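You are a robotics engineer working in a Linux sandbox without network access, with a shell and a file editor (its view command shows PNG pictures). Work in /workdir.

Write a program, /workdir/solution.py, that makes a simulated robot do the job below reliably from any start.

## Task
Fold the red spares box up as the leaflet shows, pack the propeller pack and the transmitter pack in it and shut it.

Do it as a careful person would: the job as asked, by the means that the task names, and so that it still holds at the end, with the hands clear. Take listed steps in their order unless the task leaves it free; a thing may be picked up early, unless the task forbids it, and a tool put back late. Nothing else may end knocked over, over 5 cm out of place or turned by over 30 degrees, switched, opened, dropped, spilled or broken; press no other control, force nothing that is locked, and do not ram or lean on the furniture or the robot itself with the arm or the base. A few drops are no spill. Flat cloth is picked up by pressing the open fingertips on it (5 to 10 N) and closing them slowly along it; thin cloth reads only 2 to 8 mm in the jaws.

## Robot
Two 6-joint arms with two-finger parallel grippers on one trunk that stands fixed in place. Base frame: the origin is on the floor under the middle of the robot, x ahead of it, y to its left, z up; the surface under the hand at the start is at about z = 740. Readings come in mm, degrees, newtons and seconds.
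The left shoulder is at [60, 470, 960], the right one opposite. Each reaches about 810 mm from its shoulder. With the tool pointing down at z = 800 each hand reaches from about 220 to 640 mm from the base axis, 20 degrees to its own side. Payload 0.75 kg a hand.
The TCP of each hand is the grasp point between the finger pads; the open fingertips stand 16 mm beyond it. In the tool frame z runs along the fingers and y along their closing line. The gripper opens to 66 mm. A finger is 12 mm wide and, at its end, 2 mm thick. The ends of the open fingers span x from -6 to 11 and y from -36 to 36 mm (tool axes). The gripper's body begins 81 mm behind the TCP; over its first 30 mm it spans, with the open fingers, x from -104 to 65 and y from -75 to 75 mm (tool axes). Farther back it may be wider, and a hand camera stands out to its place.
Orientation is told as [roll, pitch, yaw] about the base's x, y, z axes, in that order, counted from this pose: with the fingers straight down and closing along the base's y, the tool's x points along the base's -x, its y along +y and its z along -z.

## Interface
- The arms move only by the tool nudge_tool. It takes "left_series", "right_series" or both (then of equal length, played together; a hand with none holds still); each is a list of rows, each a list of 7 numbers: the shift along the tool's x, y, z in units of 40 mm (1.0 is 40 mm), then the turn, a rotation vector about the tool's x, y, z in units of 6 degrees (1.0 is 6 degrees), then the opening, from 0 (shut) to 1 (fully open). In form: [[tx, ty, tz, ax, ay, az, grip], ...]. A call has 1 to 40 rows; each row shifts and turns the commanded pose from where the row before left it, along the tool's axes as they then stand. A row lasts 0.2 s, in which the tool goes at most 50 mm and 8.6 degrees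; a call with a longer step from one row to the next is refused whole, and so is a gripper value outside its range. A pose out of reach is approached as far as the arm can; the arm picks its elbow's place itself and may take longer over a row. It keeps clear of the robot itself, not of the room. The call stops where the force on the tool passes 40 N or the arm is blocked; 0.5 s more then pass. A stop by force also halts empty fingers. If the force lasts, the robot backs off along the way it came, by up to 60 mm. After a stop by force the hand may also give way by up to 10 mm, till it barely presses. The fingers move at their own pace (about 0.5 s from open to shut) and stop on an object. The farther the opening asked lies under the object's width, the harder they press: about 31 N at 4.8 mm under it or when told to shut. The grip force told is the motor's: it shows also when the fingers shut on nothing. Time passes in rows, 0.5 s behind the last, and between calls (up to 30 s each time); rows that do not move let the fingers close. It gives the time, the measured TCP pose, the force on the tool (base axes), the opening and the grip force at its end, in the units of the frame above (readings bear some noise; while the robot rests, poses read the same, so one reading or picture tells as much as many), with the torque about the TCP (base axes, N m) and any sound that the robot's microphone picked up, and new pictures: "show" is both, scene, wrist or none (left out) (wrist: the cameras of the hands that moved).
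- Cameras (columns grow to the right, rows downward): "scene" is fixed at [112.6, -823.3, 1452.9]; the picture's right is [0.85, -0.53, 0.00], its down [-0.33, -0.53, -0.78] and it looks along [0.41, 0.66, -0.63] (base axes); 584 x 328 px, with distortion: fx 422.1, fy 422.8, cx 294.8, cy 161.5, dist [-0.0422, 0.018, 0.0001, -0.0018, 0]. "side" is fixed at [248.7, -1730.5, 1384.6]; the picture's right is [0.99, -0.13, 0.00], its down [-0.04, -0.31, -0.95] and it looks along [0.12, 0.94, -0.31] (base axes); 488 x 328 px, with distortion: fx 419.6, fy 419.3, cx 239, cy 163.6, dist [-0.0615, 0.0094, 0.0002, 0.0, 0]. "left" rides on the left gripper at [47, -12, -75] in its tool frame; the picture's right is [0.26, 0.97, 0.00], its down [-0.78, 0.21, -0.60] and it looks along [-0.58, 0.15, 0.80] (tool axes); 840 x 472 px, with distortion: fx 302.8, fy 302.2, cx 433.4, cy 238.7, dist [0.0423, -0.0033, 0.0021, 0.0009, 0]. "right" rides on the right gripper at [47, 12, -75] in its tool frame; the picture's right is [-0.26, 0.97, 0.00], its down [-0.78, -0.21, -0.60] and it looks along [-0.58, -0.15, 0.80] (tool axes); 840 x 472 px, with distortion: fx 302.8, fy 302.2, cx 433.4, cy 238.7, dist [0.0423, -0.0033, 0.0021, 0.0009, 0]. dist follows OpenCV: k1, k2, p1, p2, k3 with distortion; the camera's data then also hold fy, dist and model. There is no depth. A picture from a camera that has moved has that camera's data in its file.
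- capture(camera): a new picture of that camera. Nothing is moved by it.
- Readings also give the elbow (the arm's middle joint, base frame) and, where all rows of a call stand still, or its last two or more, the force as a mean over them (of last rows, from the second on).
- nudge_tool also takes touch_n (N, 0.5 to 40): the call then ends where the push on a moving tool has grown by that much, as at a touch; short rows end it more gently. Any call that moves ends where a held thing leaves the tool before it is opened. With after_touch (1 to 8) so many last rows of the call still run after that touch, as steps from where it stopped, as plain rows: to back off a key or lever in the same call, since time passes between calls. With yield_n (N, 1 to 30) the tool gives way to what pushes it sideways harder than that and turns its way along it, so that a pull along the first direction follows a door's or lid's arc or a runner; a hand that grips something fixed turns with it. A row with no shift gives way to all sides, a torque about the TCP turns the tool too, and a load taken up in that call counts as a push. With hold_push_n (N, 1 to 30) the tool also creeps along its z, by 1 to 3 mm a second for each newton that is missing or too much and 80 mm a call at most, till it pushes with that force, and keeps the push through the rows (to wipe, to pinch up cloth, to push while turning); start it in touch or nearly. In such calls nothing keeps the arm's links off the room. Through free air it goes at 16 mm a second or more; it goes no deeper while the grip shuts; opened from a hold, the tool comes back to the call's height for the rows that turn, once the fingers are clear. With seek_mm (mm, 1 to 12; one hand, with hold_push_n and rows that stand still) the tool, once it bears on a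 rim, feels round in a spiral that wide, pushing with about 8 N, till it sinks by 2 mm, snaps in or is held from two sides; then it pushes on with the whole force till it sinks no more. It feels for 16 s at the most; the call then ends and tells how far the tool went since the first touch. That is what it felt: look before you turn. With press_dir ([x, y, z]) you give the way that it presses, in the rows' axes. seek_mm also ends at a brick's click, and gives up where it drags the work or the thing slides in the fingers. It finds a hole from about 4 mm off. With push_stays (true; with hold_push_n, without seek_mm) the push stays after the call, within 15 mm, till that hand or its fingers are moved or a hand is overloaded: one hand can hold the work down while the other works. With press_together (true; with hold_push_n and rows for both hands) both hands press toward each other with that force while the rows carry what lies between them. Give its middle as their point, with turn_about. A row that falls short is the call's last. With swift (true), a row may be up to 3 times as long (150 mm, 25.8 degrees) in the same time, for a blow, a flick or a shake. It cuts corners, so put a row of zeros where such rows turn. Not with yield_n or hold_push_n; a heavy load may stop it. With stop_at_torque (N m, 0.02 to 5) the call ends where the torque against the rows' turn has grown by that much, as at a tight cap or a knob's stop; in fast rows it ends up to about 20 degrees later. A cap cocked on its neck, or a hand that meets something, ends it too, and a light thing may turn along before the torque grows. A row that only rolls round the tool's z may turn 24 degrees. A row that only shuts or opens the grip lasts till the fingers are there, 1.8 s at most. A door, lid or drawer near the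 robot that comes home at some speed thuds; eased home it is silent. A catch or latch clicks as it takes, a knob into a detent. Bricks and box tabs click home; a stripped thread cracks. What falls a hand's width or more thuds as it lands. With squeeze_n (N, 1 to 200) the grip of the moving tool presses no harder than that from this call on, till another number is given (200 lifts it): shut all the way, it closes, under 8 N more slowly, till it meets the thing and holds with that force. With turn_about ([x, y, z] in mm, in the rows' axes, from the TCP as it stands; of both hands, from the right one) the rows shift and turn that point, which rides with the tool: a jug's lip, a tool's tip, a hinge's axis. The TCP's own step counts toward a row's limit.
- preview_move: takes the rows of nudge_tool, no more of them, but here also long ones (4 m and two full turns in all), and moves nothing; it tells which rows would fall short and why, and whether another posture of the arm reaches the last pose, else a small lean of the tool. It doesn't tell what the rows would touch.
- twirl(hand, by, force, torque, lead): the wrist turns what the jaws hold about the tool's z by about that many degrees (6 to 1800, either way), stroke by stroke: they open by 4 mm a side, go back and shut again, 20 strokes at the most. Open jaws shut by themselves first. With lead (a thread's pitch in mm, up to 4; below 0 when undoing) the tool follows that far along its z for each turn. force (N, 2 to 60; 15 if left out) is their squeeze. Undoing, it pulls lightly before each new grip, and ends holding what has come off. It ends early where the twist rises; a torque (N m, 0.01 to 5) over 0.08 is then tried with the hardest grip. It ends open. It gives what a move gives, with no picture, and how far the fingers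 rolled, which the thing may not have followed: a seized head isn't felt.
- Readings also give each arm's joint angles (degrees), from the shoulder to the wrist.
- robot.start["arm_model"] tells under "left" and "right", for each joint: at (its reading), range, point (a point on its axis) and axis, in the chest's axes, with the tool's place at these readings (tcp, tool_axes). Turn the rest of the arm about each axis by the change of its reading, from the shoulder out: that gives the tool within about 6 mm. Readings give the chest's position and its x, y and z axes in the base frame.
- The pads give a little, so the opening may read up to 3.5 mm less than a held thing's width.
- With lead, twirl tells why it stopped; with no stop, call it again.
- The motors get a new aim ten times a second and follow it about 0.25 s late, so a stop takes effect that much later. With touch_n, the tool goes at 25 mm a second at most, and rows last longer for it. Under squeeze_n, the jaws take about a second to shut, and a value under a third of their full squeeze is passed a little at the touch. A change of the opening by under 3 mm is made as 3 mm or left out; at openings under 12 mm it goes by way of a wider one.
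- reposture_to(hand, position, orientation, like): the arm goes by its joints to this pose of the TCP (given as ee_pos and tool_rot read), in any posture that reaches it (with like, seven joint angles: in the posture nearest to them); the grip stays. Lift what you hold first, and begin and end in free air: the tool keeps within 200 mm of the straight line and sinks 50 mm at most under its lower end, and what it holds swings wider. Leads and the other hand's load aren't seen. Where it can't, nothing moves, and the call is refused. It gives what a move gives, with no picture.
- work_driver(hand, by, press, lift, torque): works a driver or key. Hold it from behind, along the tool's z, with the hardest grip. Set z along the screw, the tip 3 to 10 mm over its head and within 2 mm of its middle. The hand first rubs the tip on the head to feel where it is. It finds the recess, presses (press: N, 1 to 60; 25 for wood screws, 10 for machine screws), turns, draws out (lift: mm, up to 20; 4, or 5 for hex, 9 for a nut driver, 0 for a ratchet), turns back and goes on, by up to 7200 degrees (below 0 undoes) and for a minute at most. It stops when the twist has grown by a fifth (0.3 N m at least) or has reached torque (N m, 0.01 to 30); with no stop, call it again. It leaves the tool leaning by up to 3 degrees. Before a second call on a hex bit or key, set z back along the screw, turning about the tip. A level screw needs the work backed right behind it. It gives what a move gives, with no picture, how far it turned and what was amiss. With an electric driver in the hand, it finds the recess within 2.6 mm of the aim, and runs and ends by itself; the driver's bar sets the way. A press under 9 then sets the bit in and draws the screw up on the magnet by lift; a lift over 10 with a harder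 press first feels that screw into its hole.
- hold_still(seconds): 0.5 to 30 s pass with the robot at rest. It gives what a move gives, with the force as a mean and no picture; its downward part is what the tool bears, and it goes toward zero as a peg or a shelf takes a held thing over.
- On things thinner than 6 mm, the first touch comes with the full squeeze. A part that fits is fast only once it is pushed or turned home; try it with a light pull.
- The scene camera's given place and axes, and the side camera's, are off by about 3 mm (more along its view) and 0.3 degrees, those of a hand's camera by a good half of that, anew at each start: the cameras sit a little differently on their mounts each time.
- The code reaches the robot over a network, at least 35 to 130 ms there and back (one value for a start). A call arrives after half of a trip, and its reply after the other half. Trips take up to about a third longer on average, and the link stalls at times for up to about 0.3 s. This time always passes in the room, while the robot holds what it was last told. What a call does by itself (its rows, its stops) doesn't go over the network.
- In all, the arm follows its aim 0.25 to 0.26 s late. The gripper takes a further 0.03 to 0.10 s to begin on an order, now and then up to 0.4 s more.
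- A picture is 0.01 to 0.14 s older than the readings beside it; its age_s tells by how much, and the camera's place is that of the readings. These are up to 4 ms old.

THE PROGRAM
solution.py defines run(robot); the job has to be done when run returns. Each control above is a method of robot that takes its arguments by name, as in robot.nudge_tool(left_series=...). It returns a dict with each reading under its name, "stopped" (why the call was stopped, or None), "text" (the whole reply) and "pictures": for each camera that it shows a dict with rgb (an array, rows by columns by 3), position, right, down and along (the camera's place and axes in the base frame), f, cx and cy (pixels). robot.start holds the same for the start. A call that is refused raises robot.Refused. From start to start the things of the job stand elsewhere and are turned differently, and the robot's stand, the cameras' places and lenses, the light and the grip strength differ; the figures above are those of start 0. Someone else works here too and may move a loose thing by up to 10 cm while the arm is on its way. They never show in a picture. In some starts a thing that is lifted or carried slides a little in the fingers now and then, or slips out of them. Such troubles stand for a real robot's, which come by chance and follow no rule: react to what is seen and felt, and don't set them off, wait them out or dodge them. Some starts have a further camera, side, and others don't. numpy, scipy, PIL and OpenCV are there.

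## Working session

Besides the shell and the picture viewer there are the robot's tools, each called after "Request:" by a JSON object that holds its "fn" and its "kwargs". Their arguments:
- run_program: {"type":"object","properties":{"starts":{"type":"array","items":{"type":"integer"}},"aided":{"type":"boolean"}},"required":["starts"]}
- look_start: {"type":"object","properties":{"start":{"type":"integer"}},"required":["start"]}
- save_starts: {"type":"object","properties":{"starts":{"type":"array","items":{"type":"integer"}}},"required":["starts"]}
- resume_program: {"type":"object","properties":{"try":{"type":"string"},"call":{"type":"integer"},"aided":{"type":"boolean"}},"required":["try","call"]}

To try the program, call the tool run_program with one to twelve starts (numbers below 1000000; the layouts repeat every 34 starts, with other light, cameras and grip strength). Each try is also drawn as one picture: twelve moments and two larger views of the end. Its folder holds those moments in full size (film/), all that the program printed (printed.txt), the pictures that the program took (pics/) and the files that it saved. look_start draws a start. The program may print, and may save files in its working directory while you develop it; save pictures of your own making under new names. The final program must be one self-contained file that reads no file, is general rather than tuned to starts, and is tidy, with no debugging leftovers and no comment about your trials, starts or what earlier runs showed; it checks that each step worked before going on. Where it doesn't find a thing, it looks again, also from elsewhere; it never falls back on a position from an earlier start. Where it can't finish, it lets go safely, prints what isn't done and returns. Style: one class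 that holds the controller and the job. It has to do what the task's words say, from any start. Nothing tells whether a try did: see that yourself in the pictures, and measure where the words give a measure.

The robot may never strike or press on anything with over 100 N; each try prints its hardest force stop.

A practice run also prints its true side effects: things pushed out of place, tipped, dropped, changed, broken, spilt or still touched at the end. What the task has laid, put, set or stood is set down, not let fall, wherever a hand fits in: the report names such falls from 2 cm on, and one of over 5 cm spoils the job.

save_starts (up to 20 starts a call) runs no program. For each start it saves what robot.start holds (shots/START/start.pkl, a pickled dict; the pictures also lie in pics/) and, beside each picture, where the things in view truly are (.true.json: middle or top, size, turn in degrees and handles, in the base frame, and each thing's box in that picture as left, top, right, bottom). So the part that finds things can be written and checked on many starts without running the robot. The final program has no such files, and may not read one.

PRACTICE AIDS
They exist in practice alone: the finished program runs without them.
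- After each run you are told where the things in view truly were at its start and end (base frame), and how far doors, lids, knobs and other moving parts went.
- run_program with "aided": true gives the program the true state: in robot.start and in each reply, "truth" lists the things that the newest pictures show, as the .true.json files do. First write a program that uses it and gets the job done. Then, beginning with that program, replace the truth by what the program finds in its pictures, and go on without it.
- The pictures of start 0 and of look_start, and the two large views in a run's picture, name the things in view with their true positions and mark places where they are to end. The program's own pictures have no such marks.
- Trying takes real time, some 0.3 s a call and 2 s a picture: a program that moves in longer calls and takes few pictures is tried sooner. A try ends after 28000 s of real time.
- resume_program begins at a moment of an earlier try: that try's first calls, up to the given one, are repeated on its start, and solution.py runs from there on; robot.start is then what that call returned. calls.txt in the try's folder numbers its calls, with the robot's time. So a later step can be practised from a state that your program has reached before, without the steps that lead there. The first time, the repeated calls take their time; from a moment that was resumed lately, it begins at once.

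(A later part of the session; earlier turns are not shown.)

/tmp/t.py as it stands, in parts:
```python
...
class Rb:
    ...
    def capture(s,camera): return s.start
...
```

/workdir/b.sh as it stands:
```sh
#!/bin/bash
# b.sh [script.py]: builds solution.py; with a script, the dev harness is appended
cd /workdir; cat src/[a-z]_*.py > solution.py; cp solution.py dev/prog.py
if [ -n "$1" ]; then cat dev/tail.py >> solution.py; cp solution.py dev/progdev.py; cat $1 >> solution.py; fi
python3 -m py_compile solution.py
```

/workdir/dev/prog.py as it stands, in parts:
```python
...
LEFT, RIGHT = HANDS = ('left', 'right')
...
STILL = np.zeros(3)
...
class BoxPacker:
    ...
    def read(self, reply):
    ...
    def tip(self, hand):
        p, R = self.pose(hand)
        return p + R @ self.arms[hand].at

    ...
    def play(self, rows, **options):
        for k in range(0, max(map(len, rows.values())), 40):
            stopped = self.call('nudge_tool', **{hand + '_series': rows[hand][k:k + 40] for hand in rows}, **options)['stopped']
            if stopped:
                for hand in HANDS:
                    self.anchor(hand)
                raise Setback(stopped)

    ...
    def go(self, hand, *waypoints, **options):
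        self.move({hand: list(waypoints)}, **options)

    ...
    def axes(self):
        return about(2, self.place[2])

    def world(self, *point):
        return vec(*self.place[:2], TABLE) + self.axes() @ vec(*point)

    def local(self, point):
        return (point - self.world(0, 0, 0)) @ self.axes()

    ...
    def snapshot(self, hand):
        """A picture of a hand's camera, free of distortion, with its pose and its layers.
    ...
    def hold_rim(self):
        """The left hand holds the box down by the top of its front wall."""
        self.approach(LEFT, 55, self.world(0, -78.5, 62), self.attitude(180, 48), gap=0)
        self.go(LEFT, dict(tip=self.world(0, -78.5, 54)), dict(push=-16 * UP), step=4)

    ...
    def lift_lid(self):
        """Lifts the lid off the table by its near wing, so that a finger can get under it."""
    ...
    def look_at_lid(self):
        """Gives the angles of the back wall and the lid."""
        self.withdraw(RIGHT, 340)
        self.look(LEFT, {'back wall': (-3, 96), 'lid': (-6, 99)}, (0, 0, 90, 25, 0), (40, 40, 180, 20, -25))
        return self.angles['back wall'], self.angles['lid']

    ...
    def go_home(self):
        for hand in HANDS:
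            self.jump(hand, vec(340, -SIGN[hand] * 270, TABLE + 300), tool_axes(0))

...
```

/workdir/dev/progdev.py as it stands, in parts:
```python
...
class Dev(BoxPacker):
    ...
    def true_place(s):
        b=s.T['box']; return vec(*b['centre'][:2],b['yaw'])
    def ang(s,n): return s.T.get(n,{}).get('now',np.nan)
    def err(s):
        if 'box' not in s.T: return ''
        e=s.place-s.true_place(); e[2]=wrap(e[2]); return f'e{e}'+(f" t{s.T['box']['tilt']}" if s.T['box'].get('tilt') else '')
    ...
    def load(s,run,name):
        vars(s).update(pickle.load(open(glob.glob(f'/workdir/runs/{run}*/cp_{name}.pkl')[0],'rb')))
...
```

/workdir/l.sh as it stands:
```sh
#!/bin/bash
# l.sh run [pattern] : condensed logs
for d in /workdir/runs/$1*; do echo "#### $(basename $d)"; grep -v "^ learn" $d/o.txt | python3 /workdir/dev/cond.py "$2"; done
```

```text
truly, at the end (base frame, mm): red spares box middle [383.0, -18.0, 742.0], turned -169.0 degrees; propeller pack middle [387.0, 285.0, 749.0], turned 180.0 degrees; red spares box inside top [383.0, -20.0, 743.0], turned -169.0 degrees; transmitter pack middle [526.0, 285.0, 749.0], turned -1.0 degrees; red spares box right lid wing middle [322.0, -246.0, 742.0], turned to 0.2 degrees (shut 90.0, open 0.0); red spares box lid middle [422.0, -224.0, 741.0], turned to 0.0 degrees (shut 90.0, open 0.0); red spares box right back ear middle [340.0, -109.0, 768.0], turned to 84.6 degrees (shut 90.0, open 0.0); red spares box inner wall middle [352.0, 143.0, 742.0], turned to -0.0 degrees (shut 90.0, open 0.0); red spares box lid flap middle [440.0, -320.0, 742.0], turned to 0.1 degrees (shut 90.0, open 0.0); red spares box wall top middle [357.0, 115.0, 742.0], turned to 1.1 degrees (shut 90.0, open 0.0); red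 spares box left front ear middle [465.0, 102.0, 767.0], turned to -34.3 degrees (shut 90.0, open 0.0); red spares box back wall middle [403.0, -124.0, 742.0], turned to 0.0 degrees (shut 90.0, open 0.0); red spares box right front ear middle [269.0, 68.0, 767.0], turned to -17.3 degrees (shut 90.0, open 0.0); red spares box front wall middle [363.0, 87.0, 742.0], turned to -0.0 degrees (shut 90.0, open 0.0); red spares box left back ear middle [455.0, -87.0, 767.0], turned to 85.0 degrees (shut 90.0, open 0.0); red spares box left lid wing middle [522.0, -208.0, 742.0], turned to 0.1 degrees (shut 90.0, open 0.0)
truly, parts that move: red spares box inner wall turns from 90 (shut) to 0 (open) degrees: -0 at the start, -0.3 to -0 on the way, -0 at the end; red spares box wall top turns from 90 (shut) to 0 (open) degrees: -0 at the start, -0.1 to 1.3 on the way, 1.1 at the end; red spares box back wall turns from 90 (shut) to 0 (open) degrees: -0 at the start, -1.3 to 0.3 on the way, 0 at the end; red spares box left back ear turns from 90 (shut) to 0 (open) degrees: 0 at the start, -65.8 to 156.9 on the way, 85 at the end; red spares box lid turns from 90 (shut) to 0 (open) degrees: 0 at the start, -0.3 to 0.1 on the way, 0 at the end; red spares box right front ear turns from 90 (shut) to 0 (open) degrees: -0 at the start, -36.1 to 0.3 on the way, -17.3 at the end; red spares box front wall turns from 90 (shut) to 0 (open) degrees: -0 at the start, -1.1 to 0.7 on the way, -0 at the end; red spares box left lid wing turns from 90 (shut) to 0 (open) degrees: 0 at the start, 0 to 0.2 on the way, 0.1 at the end

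start 6: the program ran to its end; ended at 611 s after 353 calls; force stops 0; side effects: none; picture: runs/073_start6/film.png
truly, at the start (base frame, mm): red spares box middle [334.0, -41.0, 741.0], turned 156.0 degrees; propeller pack middle [364.0, 238.0, 749.0], turned 10.0 degrees; red spares box inside top [333.0, -43.0, 743.0], turned 156.0 degrees; transmitter pack middle [541.0, 210.0, 749.0], turned -61.0 degrees; red spares box inner wall middle [400.0, 109.0, 741.0], turned to -0.0 degrees (shut 90.0, open 0.0); red spares box right side middle [231.0, 4.0, 741.0], turned to 0.0 degrees (shut 90.0, open 0.0); red spares box back wall middle [291.0, -140.0, 741.0], turned to -0.0 degrees (shut 90.0, open 0.0); red spares box right back ear middle [188.0, -94.0, 741.0], turned to 0.0 degrees (shut 90.0, open 0.0); red spares box wall top middle [389.0, 83.0, 741.0], turned to -0.0 degrees (shut 90.0, open 0.0); red spares box right front ear middle [275.0, 102.0, 741.0], turned to -0.0 degrees (shut 90.0, open 0.0); red spares box front wall middle [377.0, 57.0, 741.0], turned to -0.0 degrees (shut 90.0, open 0.0); red spares box left side middle [436.0, -87.0, 741.0], turned to 0.0 degrees (shut 90.0, open 0.0); red spares box left back ear middle [393.0, -184.0, 741.0], turned to 0.0 degrees (shut 90.0, open 0.0); red spares box lid middle [249.0, -233.0, 741.0], turned to 0.0 degrees (shut 90.0, open 0.0); red spares box right lid wing middle [155.0, -195.0, 741.0], turned to 0.0 degrees (shut 90.0, open 0.0); red spares box left front ear middle [480.0, 12.0, 741.0], turned to -0.0 degrees (shut 90.0, open 0.0)
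truly, at the end (base frame, mm): red spares box middle [226.0, -33.0, 742.0], turned 176.0 degrees; propeller pack middle [389.0, 286.0, 749.0], turned -1.0 degrees; red spares box inside top [226.0, -35.0, 743.0], turned 176.0 degrees; transmitter pack middle [527.0, 286.0, 749.0], turned 0.0 degrees; red spares box left lid wing middle [313.0, -252.0, 742.0], turned to 0.0 degrees (shut 90.0, open 0.0); red spares box left back ear middle [330.0, -147.0, 742.0], turned to -0.0 degrees (shut 90.0, open 0.0); red spares box lid middle [212.0, -242.0, 741.0], turned to 0.0 degrees (shut 90.0, open 0.0); red spares box lid flap middle [205.0, -339.0, 742.0], turned to 0.0 degrees (shut 90.0, open 0.0); red spares box back wall middle [219.0, -140.0, 742.0], turned to -0.0 degrees (shut 90.0, open 0.0); red spares box inner wall middle [237.0, 131.0, 742.0], turned to 0.0 degrees (shut 90.0, open 0.0); red spares box right lid wing middle [110.0, -238.0, 742.0], turned to 0.0 degrees (shut 90.0, open 0.0); red spares box left side middle [338.0, -40.0, 742.0], turned to -0.0 degrees (shut 90.0, open 0.0); red spares box wall top middle [235.0, 103.0, 742.0], turned to -0.0 degrees (shut 90.0, open 0.0); red spares box left front ear middle [345.0, 67.0, 742.0], turned to 0.0 degrees (shut 90.0, open 0.0); leaflet middle [629.0, -123.0, 873.0], turned -82.0 degrees; red spares box front wall middle [233.0, 74.0, 742.0], turned to 0.1 degrees (shut 90.0, open 0.0)
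truly, parts that move: red spares box inner wall turns from 90 (shut) to 0 (open) degrees: -0 at the start, -0.2 to 0.1 on the way, 0 at the end; red spares box right side turns from 90 (shut) to 0 (open) degrees: 0 at the start, 0 to 0 on the way, 0 at the end; red spares box back wall turns from 90 (shut) to 0 (open) degrees: -0 at the start, -0.1 to -0 on the way, -0 at the end; red spares box right back ear turns from 90 (shut) to 0 (open) degrees: 0 at the start, 0 to 0 on the way, 0 at the end; red spares box wall top turns from 90 (shut) to 0 (open) degrees: -0 at the start, -0.1 to -0 on the way, -0 at the end; red spares box right front ear turns from 90 (shut) to 0 (open) degrees: -0 at the start, -0 to -0 on the way, 0 at the end; red spares box front wall turns from 90 (shut) to 0 (open) degrees: -0 at the start, -0 to 0.1 on the way, 0.1 at the end; red spares box left side turns from 90 (shut) to 0 (open) degrees: 0 at the start, -0.1 to 0.1 on the way, -0 at the end

start 7: the program ran to its end; ended at 1547 s after 677 calls; force stops 0; side effects: none; picture: runs/073_start7/film.png
truly, at the start (base frame, mm): red spares box middle [299.0, -236.0, 741.0], turned 158.0 degrees; propeller pack middle [549.0, -39.0, 749.0], turned 113.0 degrees; red spares box inside top [298.0, -237.0, 743.0], turned 158.0 degrees; transmitter pack middle [370.0, 136.0, 749.0], turned 38.0 degrees; red spares box left side middle [403.0, -278.0, 741.0], turned to -0.0 degrees (shut 90.0, open 0.0); red spares box left back ear middle [363.0, -377.0, 741.0], turned to 0.0 degrees (shut 90.0, open 0.0); red spares box inner wall middle [360.0, -83.0, 741.0], turned to -0.0 degrees (shut 90.0, open 0.0); red spares box back wall middle [259.0, -335.0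, 741.0], turned to -0.0 degrees (shut 90.0, open 0.0); red spares box wall top middle [349.0, -109.0, 741.0], turned to -0.0 degrees (shut 90.0, open 0.0); red spares box left front ear middle [443.0, -178.0, 741.0], turned to -0.0 degrees (shut 90.0, open 0.0); red spares box right front ear middle [235.0, -94.0, 741.0], turned to -0.0 degrees (shut 90.0, open 0.0); red spares box front wall middle [339.0, -136.0, 741.0], turned to -0.0 degrees (shut 90.0, open 0.0); leaflet middle [630.0, -414.0, 873.0], turned -91.0 degrees; red spares box left lid wing middle [314.0, -471.0, 741.0], turned to 0.0 degrees (shut 90.0, open 0.0); red spares box lid middle [221.0, -430.0, 741.0], turned to -0.0 degrees (shut 90.0, open 0.0); red spares box right side middle [194.0, -194.0, 741.0], turned to -0.0 degrees (shut 90.0, open 0.0)
truly, at the end (base frame, mm): red spares box middle [385.0, -21.0, 742.0], turned -174.0 degrees; propeller pack middle [486.0, 287.0, 749.0], turned 179.0 degrees; red spares box inside top [385.0, -23.0, 743.0], turned -174.0 degrees; transmitter pack middle [347.0, 288.0, 749.0], turned -1.0 degrees; red spares box right lid wing middle [307.0, -243.0, 742.0], turned to 0.3 degrees (shut 90.0, open 0.0); red spares box lid middle [407.0, -229.0, 741.0], turned to -0.0 degrees (shut 90.0, open 0.0); red spares box lid flap middle [418.0, -326.0, 742.0], turned to 0.1 degrees (shut 90.0, open 0.0); red spares box right back ear middle [336.0, -107.0, 767.0], turned to 85.6 degrees (shut 90.0, open 0.0); red spares box inner wall middle [368.0, 143.0, 742.0], turned to -0.1 degrees (shut 90.0, open 0.0); red spares box back wall middle [397.0, -128.0, 741.0], turned to 0.0 degrees (shut 90.0, open 0.0); red spares box wall top middle [371.0, 114.0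, 742.0], turned to 0.8 degrees (shut 90.0, open 0.0); red spares box left back ear middle [451.0, -95.0, 767.0], turned to 85.8 degrees (shut 90.0, open 0.0); red spares box right front ear middle [276.0, 73.0, 767.0], turned to -23.3 degrees (shut 90.0, open 0.0); red spares box left lid wing middle [509.0, -222.0, 742.0], turned to 0.1 degrees (shut 90.0, open 0.0); red spares box left front ear middle [474.0, 93.0, 767.0], turned to -27.8 degrees (shut 90.0, open 0.0); red spares box front wall middle [374.0, 86.0, 742.0], turned to -0.0 degrees (shut 90.0, open 0.0)
truly, parts that move: red spares box left side turns from 90 (shut) to 0 (open) degrees: -0 at the start, -0 to 153.7 on the way, 90.3 at the end; red spares box left back ear turns from 90 (shut) to 0 (open) degrees: 0 at the start, -55.1 to 156.6 on the way, 85.8 at the end; red spares box inner wall turns from 90 (shut) to 0 (open) degrees: -0 at the start, -0.1 to 0.2 on the way, -0.1 at the end; red spares box back wall turns from 90 (shut) to 0 (open) degrees: -0 at the start, -0.8 to 0.2 on the way, 0 at the end; red spares box wall top turns from 90 (shut) to 0 (open) degrees: -0 at the start, -0.1 to 0.9 on the way, 0.8 at the end; red spares box left front ear turns from 90 (shut) to 0 (open) degrees: -0 at the start, -55.1 to -0 on the way, -27.8 at the end; red spares box right front ear turns from 90 (shut) to 0 (open) degrees: -0 at the start, -46.2 to 0.6 on the way, -23.3 at the end; red spares box front wall turns from 90 (shut) to 0 (open) degrees: -0 at the start, -0.2 to 0.5 on the way, -0 at the end

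start 8: the program ran to its end; ended at 1765 s after 784 calls; force stops 0; side effects: none; picture: runs/073_start8/film.png
truly, at the start (base frame, mm): red spares box middle [327.0, -109.0, 741.0], turned 155.0 degrees; propeller pack middle [317.0, 254.0, 749.0], turned 31.0 degrees; red spares box inside top [327.0, -110.0, 743.0], turned 155.0 degrees; transmitter pack middle [465.0, 102.0, 749.0], turned 18.0 degrees; red spares box right side middle [226.0, -60.0, 741.0], turned to 0.0 degrees (shut 90.0, open 0.0); red spares box back wall middle [281.0, -206.0, 741.0], turned to -0.0 degrees (shut 90.0, open 0.0); red spares box front wall middle [374.0, -12.0, 741.0], turned to -0.0 degrees (shut 90.0, open 0.0); red spares box right back ear middle [180.0, -157.0, 741.0], turned to 0.0 degrees (shut 90.0, open 0.0); red spares box right front ear middle [272.0, 37.0, 741.0], turned to -0.0 degrees (shut 90.0, open 0.0); red spares box inner wall middle [398.0, 40.0, 741.0], turned to -0.0 degrees (shut 90.0, open 0.0); red spares box wall top middle [386.0, 14.0, 741.0], turned to -0.0 degrees (shut 90.0, open 0.0); red spares box left side middle [429.0, -157.0, 741.0], turned to 0.0 degrees (shut 90.0, open 0.0); tape dispenser middle [713.0, 360.0, 776.0], turned -94.0 degrees; red spares box left back ear middle [383.0, -253.0, 741.0], turned to 0.0 degrees (shut 90.0, open 0.0); red spares box left front ear middle [475.0, -60.0, 741.0], turned to -0.0 degrees (shut 90.0, open 0.0); red spares box lid middle [238.0, -298.0, 741.0], turned to 0.0 degrees (shut 90.0, open 0.0)
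truly, at the end (base frame, mm): red spares box middle [382.0, 92.0, 741.0], turned -179.0 degrees; propeller pack middle [382.0, 119.0, 752.0], turned 1.0 degrees; red spares box inside top [382.0, 91.0, 743.0], turned -179.0 degrees; transmitter pack middle [381.0, 56.0, 752.0], turned 1.0 degrees; red spares box right lid wing middle [299.0, 86.0, 770.0], turned to 89.4 degrees (shut 90.0, open 0.0); red spares box right side middle [295.0, 90.0, 767.0], turned to 89.7 degrees (shut 90.0, open 0.0); red spares box right front ear middle [322.0, 169.0, 767.0], turned to 89.6 degrees (shut 90.0, open 0.0); red spares box lid middle [382.0, 85.0, 790.0], turned to 94.1 degrees (shut 90.0, open 0.0); red spares box wall top middle [380.0, 171.0, 793.0], turned to 81.8 degrees (shut 90.0, open 0.0); red spares box inner wall middle [380.0, 167.0, 768.0], turned to 97.3 degrees (shut 90.0, open 0.0); red spares box lid flap middle [380.0, 162.0, 767.0], turned to 85.7 degrees (shut 90.0, open 0.0); red spares box front wall middle [380.0, 174.0, 767.0], turned to 89.5 degrees (shut 90.0, open 0.0); red spares box back wall middle [383.0, 10.0, 767.0], turned to 87.7 degrees (shut 90.0, open 0.0); red spares box left front ear middle [437.0, 172.0, 767.0], turned to 89.6 degrees (shut 90.0, open 0.0); red spares box left lid wing middle [461.0, 90.0, 770.0], turned to 97.1 degrees (shut 90.0, open 0.0); red spares box left back ear middle [441.0, 15.0, 767.0], turned to 89.5 degrees (shut 90.0, open 0.0)
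truly, parts that move: red spares box right side turns from 90 (shut) to 0 (open) degrees: 0 at the start, 0 to 151.1 on the way, 89.7 at the end; red spares box back wall turns from 90 (shut) to 0 (open) degrees: -0 at the start, -1.3 to 90.5 on the way, 87.7 at the end; red spares box front wall turns from 90 (shut) to 0 (open) degrees: -0 at the start, -0.7 to 90.6 on the way, 89.5 at the end; red spares box right back ear turns from 90 (shut) to 0 (open) degrees: 0 at the start, -46 to 156.4 on the way, 89.5 at the end; red spares box right front ear turns from 90 (shut) to 0 (open) degrees: -0 at the start, -46.1 to 151.3 on the way, 89.6 at the end; red spares box inner wall turns from 90 (shut) to 0 (open) degrees: -0 at the start, -0.3 to 109.2 on the way, 97.3 at the end; red spares box wall top turns from 90 (shut) to 0 (open) degrees: -0 at the start, -0.1 to 97.3 on the way, 81.8 at the end; red spares box left side turns from 90 (shut) to 0 (open) degrees: 0 at the start, -0.1 to 149.4 on the way, 89.8 at the end

start 9: the program ran to its end; ended at 2003 s after 887 calls; force stops 0; side effects: none; picture: runs/073_start9/film.png
truly, at the start (base frame, mm): red spares box middle [406.0, -132.0, 741.0], turned -155.0 degrees; propeller pack middle [360.0, 151.0, 749.0], turned 33.0 degrees; red spares box inside top [406.0, -133.0, 743.0], turned -155.0 degrees; transmitter pack middle [543.0, 118.0, 749.0], turned 115.0 degrees; red spares box inner wall middle [335.0, 17.0, 741.0], turned to -0.0 degrees (shut 90.0, open 0.0); red spares box left front ear middle [461.0, 13.0, 741.0], turned to -0.0 degrees (shut 90.0, open 0.0); red spares box wall top middle [347.0, -9.0, 741.0], turned to -0.0 degrees (shut 90.0, open 0.0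); red spares box front wall middle [360.0, -35.0, 741.0], turned to -0.0 degrees (shut 90.0, open 0.0); red spares box right side middle [304.0, -180.0, 741.0], turned to 0.0 degrees (shut 90.0, open 0.0); red spares box right front ear middle [258.0, -82.0, 741.0], turned to -0.0 degrees (shut 90.0, open 0.0); red spares box right back ear middle [350.0, -276.0, 741.0], turned to 0.0 degrees (shut 90.0, open 0.0); red spares box back wall middle [451.0, -229.0, 741.0], turned to -0.0 degrees (shut 90.0, open 0.0); red spares box left side middle [507.0, -84.0, 741.0], turned to 0.0 degrees (shut 90.0, open 0.0); red spares box left back ear middle [552.0, -180.0, 741.0], turned to 0.0 degrees (shut 90.0, open 0.0); red spares box lid middle [495.0, -321.0, 741.0], turned to 0.0 degrees (shut 90.0, open 0.0); red spares box right lid wing middle [404.0, -367.0, 741.0], turned to 0.0 degrees (shut 90.0, open 0.0)
truly, at the end (base frame, mm): red spares box middle [385.0, 91.0, 741.0], turned -179.0 degrees; propeller pack middle [385.0, 117.0, 752.0], turned 0.0 degrees; red spares box inside top [386.0, 90.0, 743.0], turned -179.0 degrees; transmitter pack middle [383.0, 54.0, 752.0], turned -179.0 degrees; red spares box right lid wing middle [304.0, 86.0, 772.0], turned to 89.9 degrees (shut 90.0, open 0.0); red spares box right side middle [299.0, 90.0, 767.0], turned to 89.8 degrees (shut 90.0, open 0.0); red spares box right front ear middle [327.0, 169.0, 767.0], turned to 89.6 degrees (shut 90.0, open 0.0); red spares box lid middle [386.0, 84.0, 791.0], turned to 93.1 degrees (shut 90.0, open 0.0); red spares box wall top middle [384.0, 170.0, 793.0], turned to 82.0 degrees (shut 90.0, open 0.0); red spares box right back ear middle [329.0, 12.0, 767.0],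 turned to 89.8 degrees (shut 90.0, open 0.0); red spares box lid flap middle [384.0, 162.0, 769.0], turned to 86.6 degrees (shut 90.0, open 0.0); red spares box inner wall middle [384.0, 166.0, 768.0], turned to 97.1 degrees (shut 90.0, open 0.0); red spares box front wall middle [384.0, 173.0, 767.0], turned to 89.5 degrees (shut 90.0, open 0.0); red spares box back wall middle [387.0, 9.0, 767.0], turned to 87.6 degrees (shut 90.0, open 0.0); red spares box left front ear middle [442.0, 171.0, 767.0], turned to 89.6 degrees (shut 90.0, open 0.0); red spares box left lid wing middle [465.0, 89.0, 772.0], turned to 96.5 degrees (shut 90.0, open 0.0)
truly, parts that move: red spares box inner wall turns from 90 (shut) to 0 (open) degrees: -0 at the start, -0.3 to 108.4 on the way, 97.1 at the end; red spares box left front ear turns from 90 (shut) to 0 (open) degrees: -0 at the start, -50.9 to 151.8 on the way, 89.6 at the end; red spares box wall top turns from 90 (shut) to 0 (open) degrees: -0 at the start, -0.2 to 97.3 on the way, 82 at the end; red spares box front wall turns from 90 (shut) to 0 (open) degrees: -0 at the start, -0.7 to 90.6 on the way, 89.5 at the end; red spares box right side turns from 90 (shut) to 0 (open) degrees: 0 at the start, 0 to 150.7 on the way, 89.8 at the end; red spares box right front ear turns from 90 (shut) to 0 (open) degrees: -0 at the start, -44.5 to 151.2 on the way, 89.6 at the end; red spares box right back ear turns from 90 (shut) to 0 (open) degrees: 0 at the start, -44.5 to 161.5 on the way, 89.8 at the end; red spares box back wall turns from 90 (shut) to 0 (open) degrees: -0 at the start, -1.3 to 90.5 on the way, 87.6 at the end

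start 10: the program ran to its end; ended at 1902 s after 871 calls; force stops 0; side effects: none; picture: runs/073_start10/film.png
truly, at the start (base frame, mm): red spares box middle [341.0, -106.0, 741.0], turned 168.0 degrees; propeller pack middle [345.0, 148.0, 749.0], turned -171.0 degrees; red spares box inside top [340.0, -108.0, 743.0], turned 168.0 degrees; transmitter pack middle [516.0, 170.0, 749.0], turned 66.0 degrees; red spares box back wall middle [319.0, -211.0, 741.0], turned to -0.0 degrees (shut 90.0, open 0.0); red spares box left back ear middle [428.0, -234.0, 741.0], turned to 0.0 degrees (shut 90.0, open 0.0); red spares box left side middle [450.0, -129.0, 741.0], turned to 0.0 degrees (shut 90.0, open 0.0); red spares box inner wall middle [375.0, 55.0, 741.0], turned to -0.0 degrees (shut 90.0, open 0.0); red spares box wall top middle [369.0, 27.0, 741.0], turned to -0.0 degrees (shut 90.0, open 0.0); red spares box lid middle [297.0, -311.0, 741.0], turned to -0.0 degrees (shut 90.0, open 0.0); red spares box left lid wing middle [396.0, -335.0, 741.0], turned to 0.0 degrees (shut 90.0, open 0.0); red spares box right back ear middle [209.0, -188.0, 741.0], turned to 0.0 degrees (shut 90.0, open 0.0); red spares box front wall middle [363.0, -1.0, 741.0], turned to -0.0 degrees (shut 90.0, open 0.0); red spares box right side middle [231.0, -83.0, 741.0], turned to -0.0 degrees (shut 90.0, open 0.0); red spares box left front ear middle [473.0, -24.0, 741.0], turned to -0.0 degrees (shut 90.0, open 0.0); leaflet middle [672.0, -197.0, 873.0], turned -88.0 degrees
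truly, at the end (base frame, mm): red spares box middle [384.0, 87.0, 741.0], turned 180.0 degrees; propeller pack middle [385.0, 112.0, 752.0], turned -180.0 degrees; red spares box inside top [384.0, 86.0, 743.0], turned 180.0 degrees; transmitter pack middle [386.0, 52.0, 752.0], turned 0.0 degrees; red spares box right lid wing middle [302.0, 83.0, 771.0], turned to 89.2 degrees (shut 90.0, open 0.0); red spares box right side middle [298.0, 87.0, 767.0], turned to 89.9 degrees (shut 90.0, open 0.0); red spares box right front ear middle [327.0, 166.0, 767.0], turned to 89.6 degrees (shut 90.0, open 0.0); red spares box lid middle [384.0, 80.0, 791.0], turned to 93.6 degrees (shut 90.0, open 0.0); red spares box wall top middle [384.0, 166.0, 793.0], turned to 82.5 degrees (shut 90.0, open 0.0); red spares box right back ear middle [326.0, 9.0, 767.0], turned to 89.6 degrees (shut 90.0, open 0.0); red spares box lid flap middle [384.0, 158.0, 768.0], turned to 86.2 degrees (shut 90.0, open 0.0); red spares box inner wall middle [384.0, 162.0, 768.0], turned to 96.6 degrees (shut 90.0, open 0.0); red spares box front wall middle [384.0, 169.0, 767.0], turned to 89.5 degrees (shut 90.0, open 0.0); red spares box back wall middle [384.0, 5.0, 767.0], turned to 87.6 degrees (shut 90.0, open 0.0); red spares box left front ear middle [442.0, 166.0, 767.0], turned to 89.6 degrees (shut 90.0, open 0.0); red spares box left lid wing middle [464.0, 83.0, 771.0], turned to 96.3 degrees (shut 90.0, open 0.0)
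truly, parts that move: red spares box back wall turns from 90 (shut) to 0 (open) degrees: -0 at the start, -1.3 to 90.5 on the way, 87.6 at the end; red spares box left back ear turns from 90 (shut) to 0 (open) degrees: 0 at the start, -36.5 to 160 on the way, 89.5 at the end; red spares box left side turns from 90 (shut) to 0 (open) degrees: 0 at the start, 0 to 148.8 on the way, 89.9 at the end; red spares box inner wall turns from 90 (shut) to 0 (open) degrees: -0 at the start, -0.2 to 108.9 on the way, 96.6 at the end; red spares box wall top turns from 90 (shut) to 0 (open) degrees: -0 at the start, -0.1 to 97.9 on the way, 82.5 at the end; red spares box lid turns from 90 (shut) to 0 (open) degrees: -0 at the start, -1 to 93.6 on the way, 93.6 at the end; red spares box left lid wing turns from 90 (shut) to 0 (open) degrees: 0 at the start, 0 to 164.8 on the way, 96.3 at the end; red spares box right back ear turns from 90 (shut) to 0 (open) degrees: 0 at the start, -52.4 to 159.8 on the way, 89.6 at the end

start 12: the program ran to its end; ended at 1953 s after 866 calls; force stops 0; side effects: none; picture: runs/073_start12/film.png
truly, at the start (base frame, mm): red spares box middle [446.0, -74.0, 741.0], turned 172.0 degrees; propeller pack middle [309.0, 161.0, 749.0], turned 103.0 degrees; red spares box inside top [445.0, -76.0, 743.0], turned 172.0 degrees; transmitter pack middle [410.0, 247.0, 749.0], turned 24.0 degrees; red spares box right back ear middle [320.0, -164.0, 741.0], turned to 0.0 degrees (shut 90.0, open 0.0); red spares box right side middle [335.0, -58.0, 741.0], turned to 0.0 degrees (shut 90.0, open 0.0); red spares box back wall middle [431.0, -180.0, 741.0], turned to -0.0 degrees (shut 90.0, open 0.0); red spares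 box inner wall middle [469.0, 89.0, 741.0], turned to -0.0 degrees (shut 90.0, open 0.0); red spares box right front ear middle [350.0, 48.0, 741.0], turned to -0.0 degrees (shut 90.0, open 0.0); red spares box wall top middle [465.0, 61.0, 741.0], turned to -0.0 degrees (shut 90.0, open 0.0); red spares box right lid wing middle [315.0, -270.0, 741.0], turned to 0.0 degrees (shut 90.0, open 0.0); red spares box front wall middle [461.0, 32.0, 741.0], turned to -0.0 degrees (shut 90.0, open 0.0); red spares box lid middle [416.0, -281.0, 741.0], turned to 0.0 degrees (shut 90.0, open 0.0); red spares box left back ear middle [541.0, -195.0, 741.0], turned to 0.0 degrees (shut 90.0, open 0.0); red spares box left side middle [557.0, -90.0, 741.0], turned to 0.0 degrees (shut 90.0, open 0.0); red spares box left front ear middle [572.0, 17.0, 741.0], turned to -0.0 degrees (shut 90.0, open 0.0)
truly, at the end (base frame, mm): red spares box middle [387.0, 78.0, 741.0], turned 180.0 degrees; propeller pack middle [386.0, 103.0, 752.0], turned 180.0 degrees; red spares box inside top [387.0, 76.0, 743.0], turned 180.0 degrees; transmitter pack middle [388.0, 41.0, 752.0], turned -1.0 degrees; red spares box right lid wing middle [305.0, 74.0, 772.0], turned to 89.6 degrees (shut 90.0, open 0.0); red spares box right side middle [300.0, 78.0, 767.0], turned to 89.5 degrees (shut 90.0, open 0.0); red spares box right front ear middle [330.0, 156.0, 767.0], turned to 89.6 degrees (shut 90.0, open 0.0); red spares box lid middle [387.0, 71.0, 791.0], turned to 93.2 degrees (shut 90.0, open 0.0); red spares box wall top middle [387.0, 156.0, 793.0], turned to 87.4 degrees (shut 90.0, open 0.0); red spares box right back ear middle [329.0, -1.0, 767.0], turned to 89.4 degrees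 (shut 90.0, open 0.0); red spares box lid flap middle [387.0, 148.0, 769.0], turned to 86.5 degrees (shut 90.0, open 0.0); red spares box inner wall middle [387.0, 153.0, 768.0], turned to 91.8 degrees (shut 90.0, open 0.0); red spares box front wall middle [387.0, 160.0, 767.0], turned to 89.4 degrees (shut 90.0, open 0.0); red spares box back wall middle [387.0, -5.0, 767.0], turned to 87.6 degrees (shut 90.0, open 0.0); red spares box left front ear middle [444.0, 156.0, 767.0], turned to 89.6 degrees (shut 90.0, open 0.0); red spares box left lid wing middle [467.0, 74.0, 772.0], turned to 95.8 degrees (shut 90.0, open 0.0)
truly, parts that move: red spares box right back ear turns from 90 (shut) to 0 (open) degrees: 0 at the start, -45.8 to 156.2 on the way, 89.4 at the end; red spares box right side turns from 90 (shut) to 0 (open) degrees: 0 at the start, 0 to 151.1 on the way, 89.5 at the end; red spares box back wall turns from 90 (shut) to 0 (open) degrees: -0 at the start, -1.5 to 90.5 on the way, 87.6 at the end; red spares box inner wall turns from 90 (shut) to 0 (open) degrees: -0 at the start, -0.4 to 108.1 on the way, 91.8 at the end; red spares box right front ear turns from 90 (shut) to 0 (open) degrees: -0 at the start, -45.8 to 152 on the way, 89.6 at the end; red spares box wall top turns from 90 (shut) to 0 (open) degrees: -0 at the start, -0.1 to 96.8 on the way, 87.4 at the end; red spares box right lid wing turns from 90 (shut) to 0 (open) degrees: 0 at the start, 0 to 165.3 on the way, 89.6 at the end; red spares box front wall turns from 90 (shut) to 0 (open) degrees: -0 at the start, -0.4 to 90.5 on the way, 89.4 at the end
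```

```bash
cd /workdir; for s in 19 2; do ./l.sh 073_start$s | awk 'NR==1 || NR>=12' | cut -c1-900 | head -8; done 2>/dev/null | head -30; for s in 4 7 6; do ./l.sh 073_start$s | tail -2 | cut -c1-700; done
```

```text
#### 073_start19
10@838 wt=79/87 iw=100/92 | . | . | p2.1 | wt=79/87 iw=100/92 flap14 | wt=79/87 iw=100/92 flap53
11@842 wt=79/87 iw=100/92 nbe87 fbe86
end wt=79/87 iw=100/92 | wt=79/92 iw=100/87 bw25 flap=53/46 nw=96/90 | t38 wt=79/93 iw=100/86 bw38 nw=96/90 fbe=85/90 FAILED e[-20.2, -91.5, 27.7] | t38 wt=79/93 iw=100/86 bw38 nw=96/90 FAILED e[-20.2, -91.5, 27.7] | jump 885 left look_at_lid look find_box go_home | jump 886 right look_at_lid look find_box go_home | Setback in "fold the back wall": the box is not where or as it should be | jump 903 left whole persist let_go go_home | jump 904 right whole persist let_go go_home | t38 wt=79/93 iw=100/86 bw38 nw=96/90 fbe=85/90 FAILED e[-51.0, -58.0, -0.3] | t38 wt=79/93 iw=100/86 bw38 nw=96/90 FAILED e[-51.0, -58.0, -0.3] | jump 916 left look_at_lid look find_box go_home | jump 917 right look_at_lid look find_box go_home | Setback in "fold the back wall": the box is not where or as it should be | jump 934 left whole persist let_go go_home | jump 935 right whole persist let_go go_home | t38
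#### 073_start2
10@774 wt=79/87 iw=100/92 | . | wt=79/87 iw=100/92 e[6.5, -4.5, -0.1] | p0.7 | wt=79/87 iw=100/92 flap12 e[6.5, -4.2, -0.2] | wt=79/87 iw=100/92 flap50
11@778 wt=79/87 iw=100/92 nbe86 fbe85
12@816 wt=79/87 iw=100/92 e[7.2, -4.6, -0.1] | wt=79/88 iw=100/92 bw20 nw=95/90 e[7.2, -5.4, -0.5] | wt=79/88 iw=100/92 bw41 nbe=85/90 nw=95/90 e[7.7, -5.0, -0.5]
13@850 wt=79/88 iw=100/92 bw41 nbe=85/90 nw=95/90 e[7.6, -5.1, -0.6] | pack 826 prop [355. 369. 142.] [11. -5.  0.] | pack 830 prop [355. 369. 142.] [11. -5.  0.] | wt=79/88 iw=100/92 bw41 nbe=85/90 nw=95/90 e[7.5, -5.1, -0.6] | pack 850 prop [387.4 104.9   0. ] [ 7.4 -6.1 -1. ]
14@884 wt=79/88 iw=100/92 bw41 nbe=85/90 nw=95/90 e[7.3, -5.1, -0.7] | pack 860 tran [523. 290.   2.] [ 9. -6.  0.] | pack 864 tran [523. 290.   2.] [ 9. -6.  0.] | wt=79/88 iw=100/92 bw41 nbe=85/90 nw=95/90 e[7.5, -5.1, -0.7] | t
end wt=79/88 iw=100/92 bw41 nbe=85/90 nw=95/90 e[7.5, -5.0, -0.6] | ! STOP 900 stopped in row 7 (left hand): the force on the tool passed its limit at 44 N (the readings are from after the  whole persist shut bring_lid | Setback in "shut the lid": stopped in row 7 (left hand): the force on the tool passed its limit at 44 N (the readings are from after the stop); the co | jump 904 left whole persist let_go go_home | jump 905 right whole persist let_go go_home | wt=79/90 bw=40/46 lid=-2/23 flap=51/45 nw=95/90 FAILED e[55.5, -368.0, -1.6] | . | jump 917 left look_at_lid look find_box go_home | jump 918 right look_at_lid look find_box go_home | Setback in "shut the lid": the box is not where or as it should be | jump 935 left whole persist let_go go_home | jump 936 right whole persist let_go go_home | wt=79/90 iw=100/89 bw=40/46 lid=-2/23 flap=51/45 nw=95/90 FAILED e[132.0, -24.0, -89.6] | .
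4@300 . | . | . | . | p0.4 | ns13 | ns48 | ns88 nfe-18 nbe-18
end . | . | nbe-18 fbe-35 | nbe86 fbe85 | nbe85 fbe85 | nbe84 fbe85 | Setback in "fold the back ears": the back ears do not stay in | jump 396 left whole persist let_go go_home | jump 397 right whole persist let_go go_home | . | . | . | nbe85 fbe85 | Setback in "fold the back ears": the back ears do not stay in | jump 476 left whole persist let_go go_home | jump 477 right whole persist let_go go_home | nbe84 fbe85 | . | . | . | Setback in "fold the back ears": the back ears do not stay in | jump 556 left whole persist let_go go_home | jump 557 right whole persist let_go go_home | . | . | . | nbe85 fbe85 | Setback in "fold the back ears": the back ears do not stay in | jump 643 left whole per
4@339 . | . | . | . | p-0.0 | . | p0.3 | ns11 | ns48 | ns89 nfe-24 nbe-24
end . | . | nbe-24 fbe-28 | nbe85 fbe86 | . | . | Setback in "fold the back ears": the back ears do not stay in | jump 435 left whole persist let_go go_home | jump 436 right whole persist let_go go_home | . | . | . | nbe84 fbe86 | Setback in "fold the back ears": the back ears do not stay in | jump 515 left whole persist let_go go_home | jump 516 right whole persist let_go go_home | nbe85 fbe86 | nbe84 fbe86 | . | nbe85 fbe86 | Setback in "fold the back ears": the back ears do not stay in | jump 595 left whole persist let_go go_home | jump 596 right whole persist let_go go_home | . | . | nbe84 fbe86 | nbe85 fbe86 | Setback in "fold the back ears": the back ears do not stay in | jump 675 left
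1@72 p | p | t | t
end . | ! 84 right hand out of reac row 1 (row 1: the arm would meet the robots body; short by 6.0 mm and 1.0 degrees) | . | . | . | ! 127 left hand out of reach row 6 (row 6: the arm would meet the robots body; short by 3.0 mm and 0.0 degrees) | . | . | ! 148 right hand out of reac row 2 (row 2: the arm would meet the robots body; short by 12.0 mm and 0.0 degrees) | ! 149 right hand out of reac row 1 (row 1: the arm would meet the robots body; short by 15.0 mm and 1.0 degrees) | jump 152 right carry look view_from travel | . | ! 156 right hand out of reac row 1 (row 1: the arm would meet the robots body; short by 10.0 mm and 0.0 degrees) | ! 157 right hand out of reac row 1 (row 1: the arm 
```

```bash
cd /workdir && grep -n "^== 11" -A8 runs/073_start19/o.txt | cut -c1-150; awk '$1>=842 && $1<=880' runs/073_start19/calls.txt | tr '\n' ';' | sed 's/nudge_tool/n/g; s/ s / /g' | cut -c1-700; echo; ls runs/073_start19/pics | tail -70 | grep png | head -8 | tr '\n' ' '; ./l.sh 073_start2 | head -9 | cut -c1-400; grep -A3 "STOP 900" runs/073_start2/o.txt | cut -c1-300
```

```text
115:== 11 at call 842 t=None cpu=113
116- see 848 l  280/292 [388.8  82.6 180.2] e[-2.2 -2.4  0.2] wt=79/87 iw=100/92 bw=-1/-0 lid=2/0
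117- see 865 l  268/308 [420.8 166.5 166.7] e[-3.2 -1.5 -0.3] wt=79/92 iw=100/87 bw=24/25 lid=1/-0 flap=53/46 nw=96/90
118- see 880 l FAILED 10/107 [420.8 166.5 166.7] e[-20.2 -91.5  27.7] t38 wt=79/93 iw=100/86 bw=42/38 lid=0/-1 nw=96/90 fbe=85/90
119- see 884 l FAILED 20/108 [420.8 166.5 166.7] e[-20.2 -91.5  27.7] t38 wt=79/93 iw=100/86 bw=42/38 lid=0/-1 nw=96/90
120-   jump 885 left ['look_at_lid', 'look', 'find_box', 'go_home']
121-   jump 886 right ['look_at_lid', 'look', 'find_box', 'go_home']
122-Setback in "fold the back wall": the box is not where or as it should be
123-   jump 903 left ['whole', 'persist', 'let_go', 'go_home']
842 1777.3 capture;843 1780.5 n;844 1782.8 n;845 1784.6 n;846 1784.6 capture;847 1788.3 n;848 1788.3 capture;849 1793.1 n;850 1795.1 n;851 1797.7 n;852 1800.0 n;853 1802.0 n;854 1804.5 n;855 1808.9 n;856 1813.4 hold_still;857 1814.8 n;858 1817.6 n;859 1821.3 n;860 1822.9 n;861 1825.2 n;862 1829.0 n;863 1829.1 capture;864 1832.7 n;865 1832.7 capture;866 1840.3 n;867 1842.0 n;868 1844.6 n;869 1849.0 n;870 1852.0 n;871 1859.2 n;872 1865.7 hold_still;873 1871.9 n;874 1875.6 n;875 1877.2 n;876 1881.4 n;877 1884.9 n;878 1885.0 capture;879 1888.6 n;880 1888.7 capture;

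853_right.png 857_right.png 865_right.png 867_right.png 869_right.png 885_right.png 888_right.png 901_right.png #### 073_start2
0@36 pack 14 prop [357. 369. 142.] [13. -5.  0.] | pack 14 tran [591. 100.   7.] [10. -8. -1.]
1@65 pack 42 tran [589. 103.   7.] [ 8. -5. -1.] | pack 51 tran [490.2 174.6   6. ] [10.2 -5.4 -2. ] | pack 65 tran [525. 291.   0.] [11. -5. -2.]
2@146  e[8.0, -3.3, -0.5] |  e[7.1, -4.8, -0.7] |  e[7.7, -3.5, -1.0] |  e[7.3, -3.4, -0.7]
3@200 . | p0.7 | fs9 | fs49 | fs89 ffe-20 fbe-20
4@297 . | . | . | . | p1.0 | . | p1.0 | ns12 | ns47 | ns89 nfe-24 nbe-23
5@341 . | . | nbe-23 fbe-20 | nbe86 fbe86
6@385 . | . | nfe-23 ffe-20 e[7.2, -4.8, -0.9] | nfe86 ffe86 e[6.9, -5.3, -0.2]
7@560 . | . | . | . | p1.7 | iw=0/6 | p1.5 | iw=5/10 | . | . | iw=3/10 | ! 478 Fl -8.  18.8 31.7 tip_up go2 go | p1.5 | iw=8/16 | fw44 iw18 | fw90 wt=98/80 iw=89/99 | wt=98/80 iw=89/99 | . | fw90 wt=95/80 iw=92/99 | ! 553 heard click click | fw89 wt=80/87 iw=98/92
   ! STOP 900 stopped in row 7 (left hand): the force on the tool passed its limit at 44 N (the readings are from after the  ['whole', 'persist', 'shut', 'bring_lid_over', 'move']
Setback in "shut the lid": stopped in row 7 (left hand): the force on the tool passed its limit at 44 N (the readings are from after the stop); the commanded pose is now the measured one
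   jump 904 left ['whole', 'persist', 'let_go', 'go_home']
   jump 905 right ['whole', 'persist', 'let_go', 'go_home']
```

```bash
cd /workdir && cat > /tmp/p.py <<'EOF'
def script(s):
    s.load('073_start19','11'); s.read(s.robot.start); s.go_home(); s.snapshot(LEFT)
    def log(t):
        tp=s.true_place(); print(t,s.n,'tip',s.local(s.tip(LEFT)),'F',s.arms[LEFT].force@s.axes(),'wt',s.ang('wall top'),s.err())
    s.look_at_lid()
    s.hold_rim(); log('hold')
    v=s.snapshot(LEFT); cv2.imwrite('rim.png',v.rgb[...,::-1]); cv2.imwrite('side.png',s.robot.capture(camera='scene')['pictures']['scene']['rgb'][...,::-1])
    s.lift_lid(); log('lifted')
    s.go(LEFT, dict(push=STILL)); log('unloaded')
    for y,z in (-90,57),(-101,60),(-112,62),(-120,85),(-135,130):
        s.go(LEFT, dict(tip=s.world(0,y,z)),step=12); log((y,z))
        if y==-112: cv2.imwrite('rim2.png',s.snapshot(LEFT).rgb[...,::-1])
EOF
./b.sh /tmp/p.py; grep -n "^== [12]" -A14 runs/073_start6/o.txt | cut -c1-130 | head -24
```

```text
8:== 1 at call 72 t=None cpu=5
9- see 76 r  118/136 [334.3 -36.4 156.5] e[0.3 4.6 0.5] 
10-   ! 84 right hand out of reac row 1 (row 1: the arm would meet the robot's body; short by 6.0 mm and 1.0 degrees)
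11- see 90 r  123/135 [291.1 -42.9 165.6] e[0.1 5.1 0.6] 
12- see 104 r  121/138 [264.5 -38.8 169.3] e[0.5 4.2 0.3] 
13- see 118 r  112/129 [245.6 -37.7 171.7] e[0.6 4.3 0.7] 
14-   ! 127 left hand out of reach row 6 (row 6: the arm would meet the robot's body; short by 3.0 mm and 0.0 degrees)
15- see 132 r  111/125 [234.2 -36.4 173.4] e[0.2 3.6 0.4] 
16- see 146 r  111/119 [226.  -29.1 176.3] e[-0.   3.9  0.3] 
17-   ! 148 right hand out of reac row 2 (row 2: the arm would meet the robot's body; short by 12.0 mm and 0.0 degrees)
18-   ! 149 right hand out of reac row 1 (row 1: the arm would meet the robot's body; short by 15.0 mm and 1.0 degrees)
19-   jump 152 right ['carry', 'look', 'view_from', 'travel']
20- see 154 r  105/119 [226.1 -28.5 176.4] e[0.1 4.5 0.4] 
21-   ! 156 right hand out of reac row 1 (row 1: the arm would meet the robot's body; short by 10.0 mm and 0.0 degrees)
22-   ! 157 right hand out of reac row 1 (row 1: the arm would meet the robot's body; short by 14.0 mm and 1.0 degrees)
```

Request:
{"fn": "resume_program", "kwargs": {"try": "runs/073_start19", "call": 842, "aided": true}}

```text
start 19: the program ran to its end; ended at 1834 s after 28 calls; force stops 0; side effects: kit box roll is still touched; picture: runs/074_start19/film.png
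truly, at the start (base frame, mm): red spares box middle [275.0, -72.0, 741.0], turned -167.0 degrees; propeller pack middle [358.0, 225.0, 749.0], turned 77.0 degrees; red spares box inside top [275.0, -74.0, 743.0], turned -167.0 degrees; transmitter pack middle [497.0, 49.0, 749.0], turned 176.0 degrees; red spares box back wall middle [299.0, -177.0, 741.0], turned to -0.0 degrees (shut 90.0, open 0.0); red spares box left side middle [384.0, -47.0, 741.0], turned to 0.0 degrees (shut 90.0, open 0.0); red spares box inner wall middle [238.0, 88.0, 741.0], turned to -0.0 degrees (shut 90.0, open 0.0); red spares box front wall middle [251.0, 32.0, 741.0], turned to -0.0 degrees (shut 90.0, open 0.0); red spares box wall top middle [245.0, 60.0, 741.0], turned to -0.0 degrees (shut 90.0, open 0.0); red spares box left back ear middle [408.0, -151.0, 741.0], turned to 0.0 degrees (shut 90.0, open 0.0); red spares box right back ear middle [190.0, -202.0, 741.0], turned to 0.0 degrees (shut 90.0, open 0.0); red spares box left front ear middle [360.0, 57.0, 741.0], turned to -0.0 degrees (shut 90.0, open 0.0); red spares box lid middle [322.0, -276.0, 741.0], turned to 0.0 degrees (shut 90.0, open 0.0); red spares box left lid wing middle [422.0, -257.0, 741.0], turned to 0.0 degrees (shut 90.0, open 0.0); red spares box right lid wing middle [223.0, -302.0, 741.0], turned to 0.0 degrees (shut 90.0, open 0.0); red spares box lid flap middle [344.0, -371.0, 741.0], turned to 0.0 degrees (shut 90.0, open 0.0)
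truly, at the end (base frame, mm): red spares box middle [390.0, 165.0, 791.0], turned -180.0 degrees; propeller pack middle [391.0, 291.0, 749.0], turned 0.0 degrees; red spares box inside top [390.0, 163.0, 792.0], turned -180.0 degrees; transmitter pack middle [529.0, 291.0, 749.0], turned 179.0 degrees; red spares box wall top middle [390.0, 222.0, 866.0], turned to 92.1 degrees (shut 90.0, open 0.0); red spares box front wall middle [390.0, 233.0, 843.0], turned to 89.4 degrees (shut 90.0, open 0.0); red spares box inner wall middle [390.0, 227.0, 841.0], turned to 87.1 degrees (shut 90.0, open 0.0); red spares box left front ear middle [447.0, 231.0, 842.0], turned to 89.6 degrees (shut 90.0, open 0.0); red spares box right front ear middle [333.0, 230.0, 842.0], turned to 89.6 degrees (shut 90.0, open 0.0); red spares box left side middle [477.0, 157.0, 815.0], turned to 89.8 degrees (shut 90.0, open 0.0); red spares box right side middle [304.0, 156.0, 816.0], turned to 90.1 degrees (shut 90.0, open 0.0); red spares box right lid wing middle [310.0, -42.0, 789.0], turned to 90.4 degrees (shut 90.0, open 0.0); red spares box lid flap middle [392.0, -128.0, 788.0], turned to 52.8 degrees (shut 90.0, open 0.0); red spares box lid middle [392.0, -39.0, 769.0], turned to -1.3 degrees (shut 90.0, open 0.0); red spares box left back ear middle [449.0, 82.0, 788.0], turned to 87.8 degrees (shut 90.0, open 0.0); red spares box right back ear middle [333.0, 82.0, 788.0], turned to 87.9 degrees (shut 90.0, open 0.0)
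truly, parts that move: red spares box back wall turns from 90 (shut) to 0 (open) degrees: -0 at the start, -1.3 to 61.1 on the way, 36 at the end; red spares box left side turns from 90 (shut) to 0 (open) degrees: 0 at the start, 0 to 150.5 on the way, 89.8 at the end; red spares box inner wall turns from 90 (shut) to 0 (open) degrees: -0 at the start, -0.2 to 108.3 on the way, 87.1 at the end; red spares box front wall turns from 90 (shut) to 0 (open) degrees: -0 at the start, -0.3 to 90.7 on the way, 89.4 at the end; red spares box wall top turns from 90 (shut) to 0 (open) degrees: -0 at the start, -0.1 to 96.9 on the way, 92.1 at the end; red spares box left back ear turns from 90 (shut) to 0 (open) degrees: 0 at the start, -43.3 to 158 on the way, 87.8 at the end; red spares box right back ear turns from 90 (shut) to 0 (open) degrees: 0 at the start, -60 to 161.1 on the way, 87.9 at the end; red spares box left front ear turns from 90 (shut) to 0 (open) degrees: -0 at the start, -43.4 to 151.3 on the way, 89.6 at the end
```

```bash
cd /workdir && cat runs/074_start19/o.txt | cut -c1-170
```

```text
   jump 842 left ['<module>', 'run', 'script', 'go_home']
   jump 843 right ['<module>', 'run', 'script', 'go_home']
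 see 851 l  278/290 [388.7  82.8 180.1] e[-2.3 -2.2  0.1] wt=79/87 iw=100/92 bw=-1/-0 lid=2/0
hold 854 tip [ -3.  -78.7  54.5] F [-1.6  2.9 13.6] wt 93.3 e[-2.3 -2.2  0.1] t1
lifted 862 tip [ -3.3 -80.2  54.6] F [-1.   1.7 15.1] wt 94.8 e[-4.3 -4.2 -0.9]
unloaded 863 tip [ -2.9 -79.4  55.4] F [-2.1  0.4 -0.6] wt 94.8 e[-3.3 -4.2 -0.9]
(-90, 57) 864 tip [ -0.3 -91.6  56.5] F [-2.6  0.7 -1.5] wt 94.8 e[ -0.3 -16.2   0.1] t1
(-101, 60) 865 tip [  -0.1 -102.2   60.9] F [-0.4 -0.6 -1.1] wt 94.8 e[  0.7 -28.2   0.1] t2
(-112, 62) 866 tip [   1.  -113.1   61.6] F [-0.5  0.3 -2.5] wt 94.8 e[  1.7 -40.2   0.1] t2
(-120, 85) 868 tip [  -1.1 -120.8   85. ] F [ 0.3 -0.2 -1.2] wt 94.8 e[ -1.3 -56.2   0.1] t11
(-135, 130) 869 tip [  -1.7 -135.8  129.2] F [ 0.1 -0.3 -1.8] wt 92.1 e[ -2.3 -82.2   0.1] t20
```

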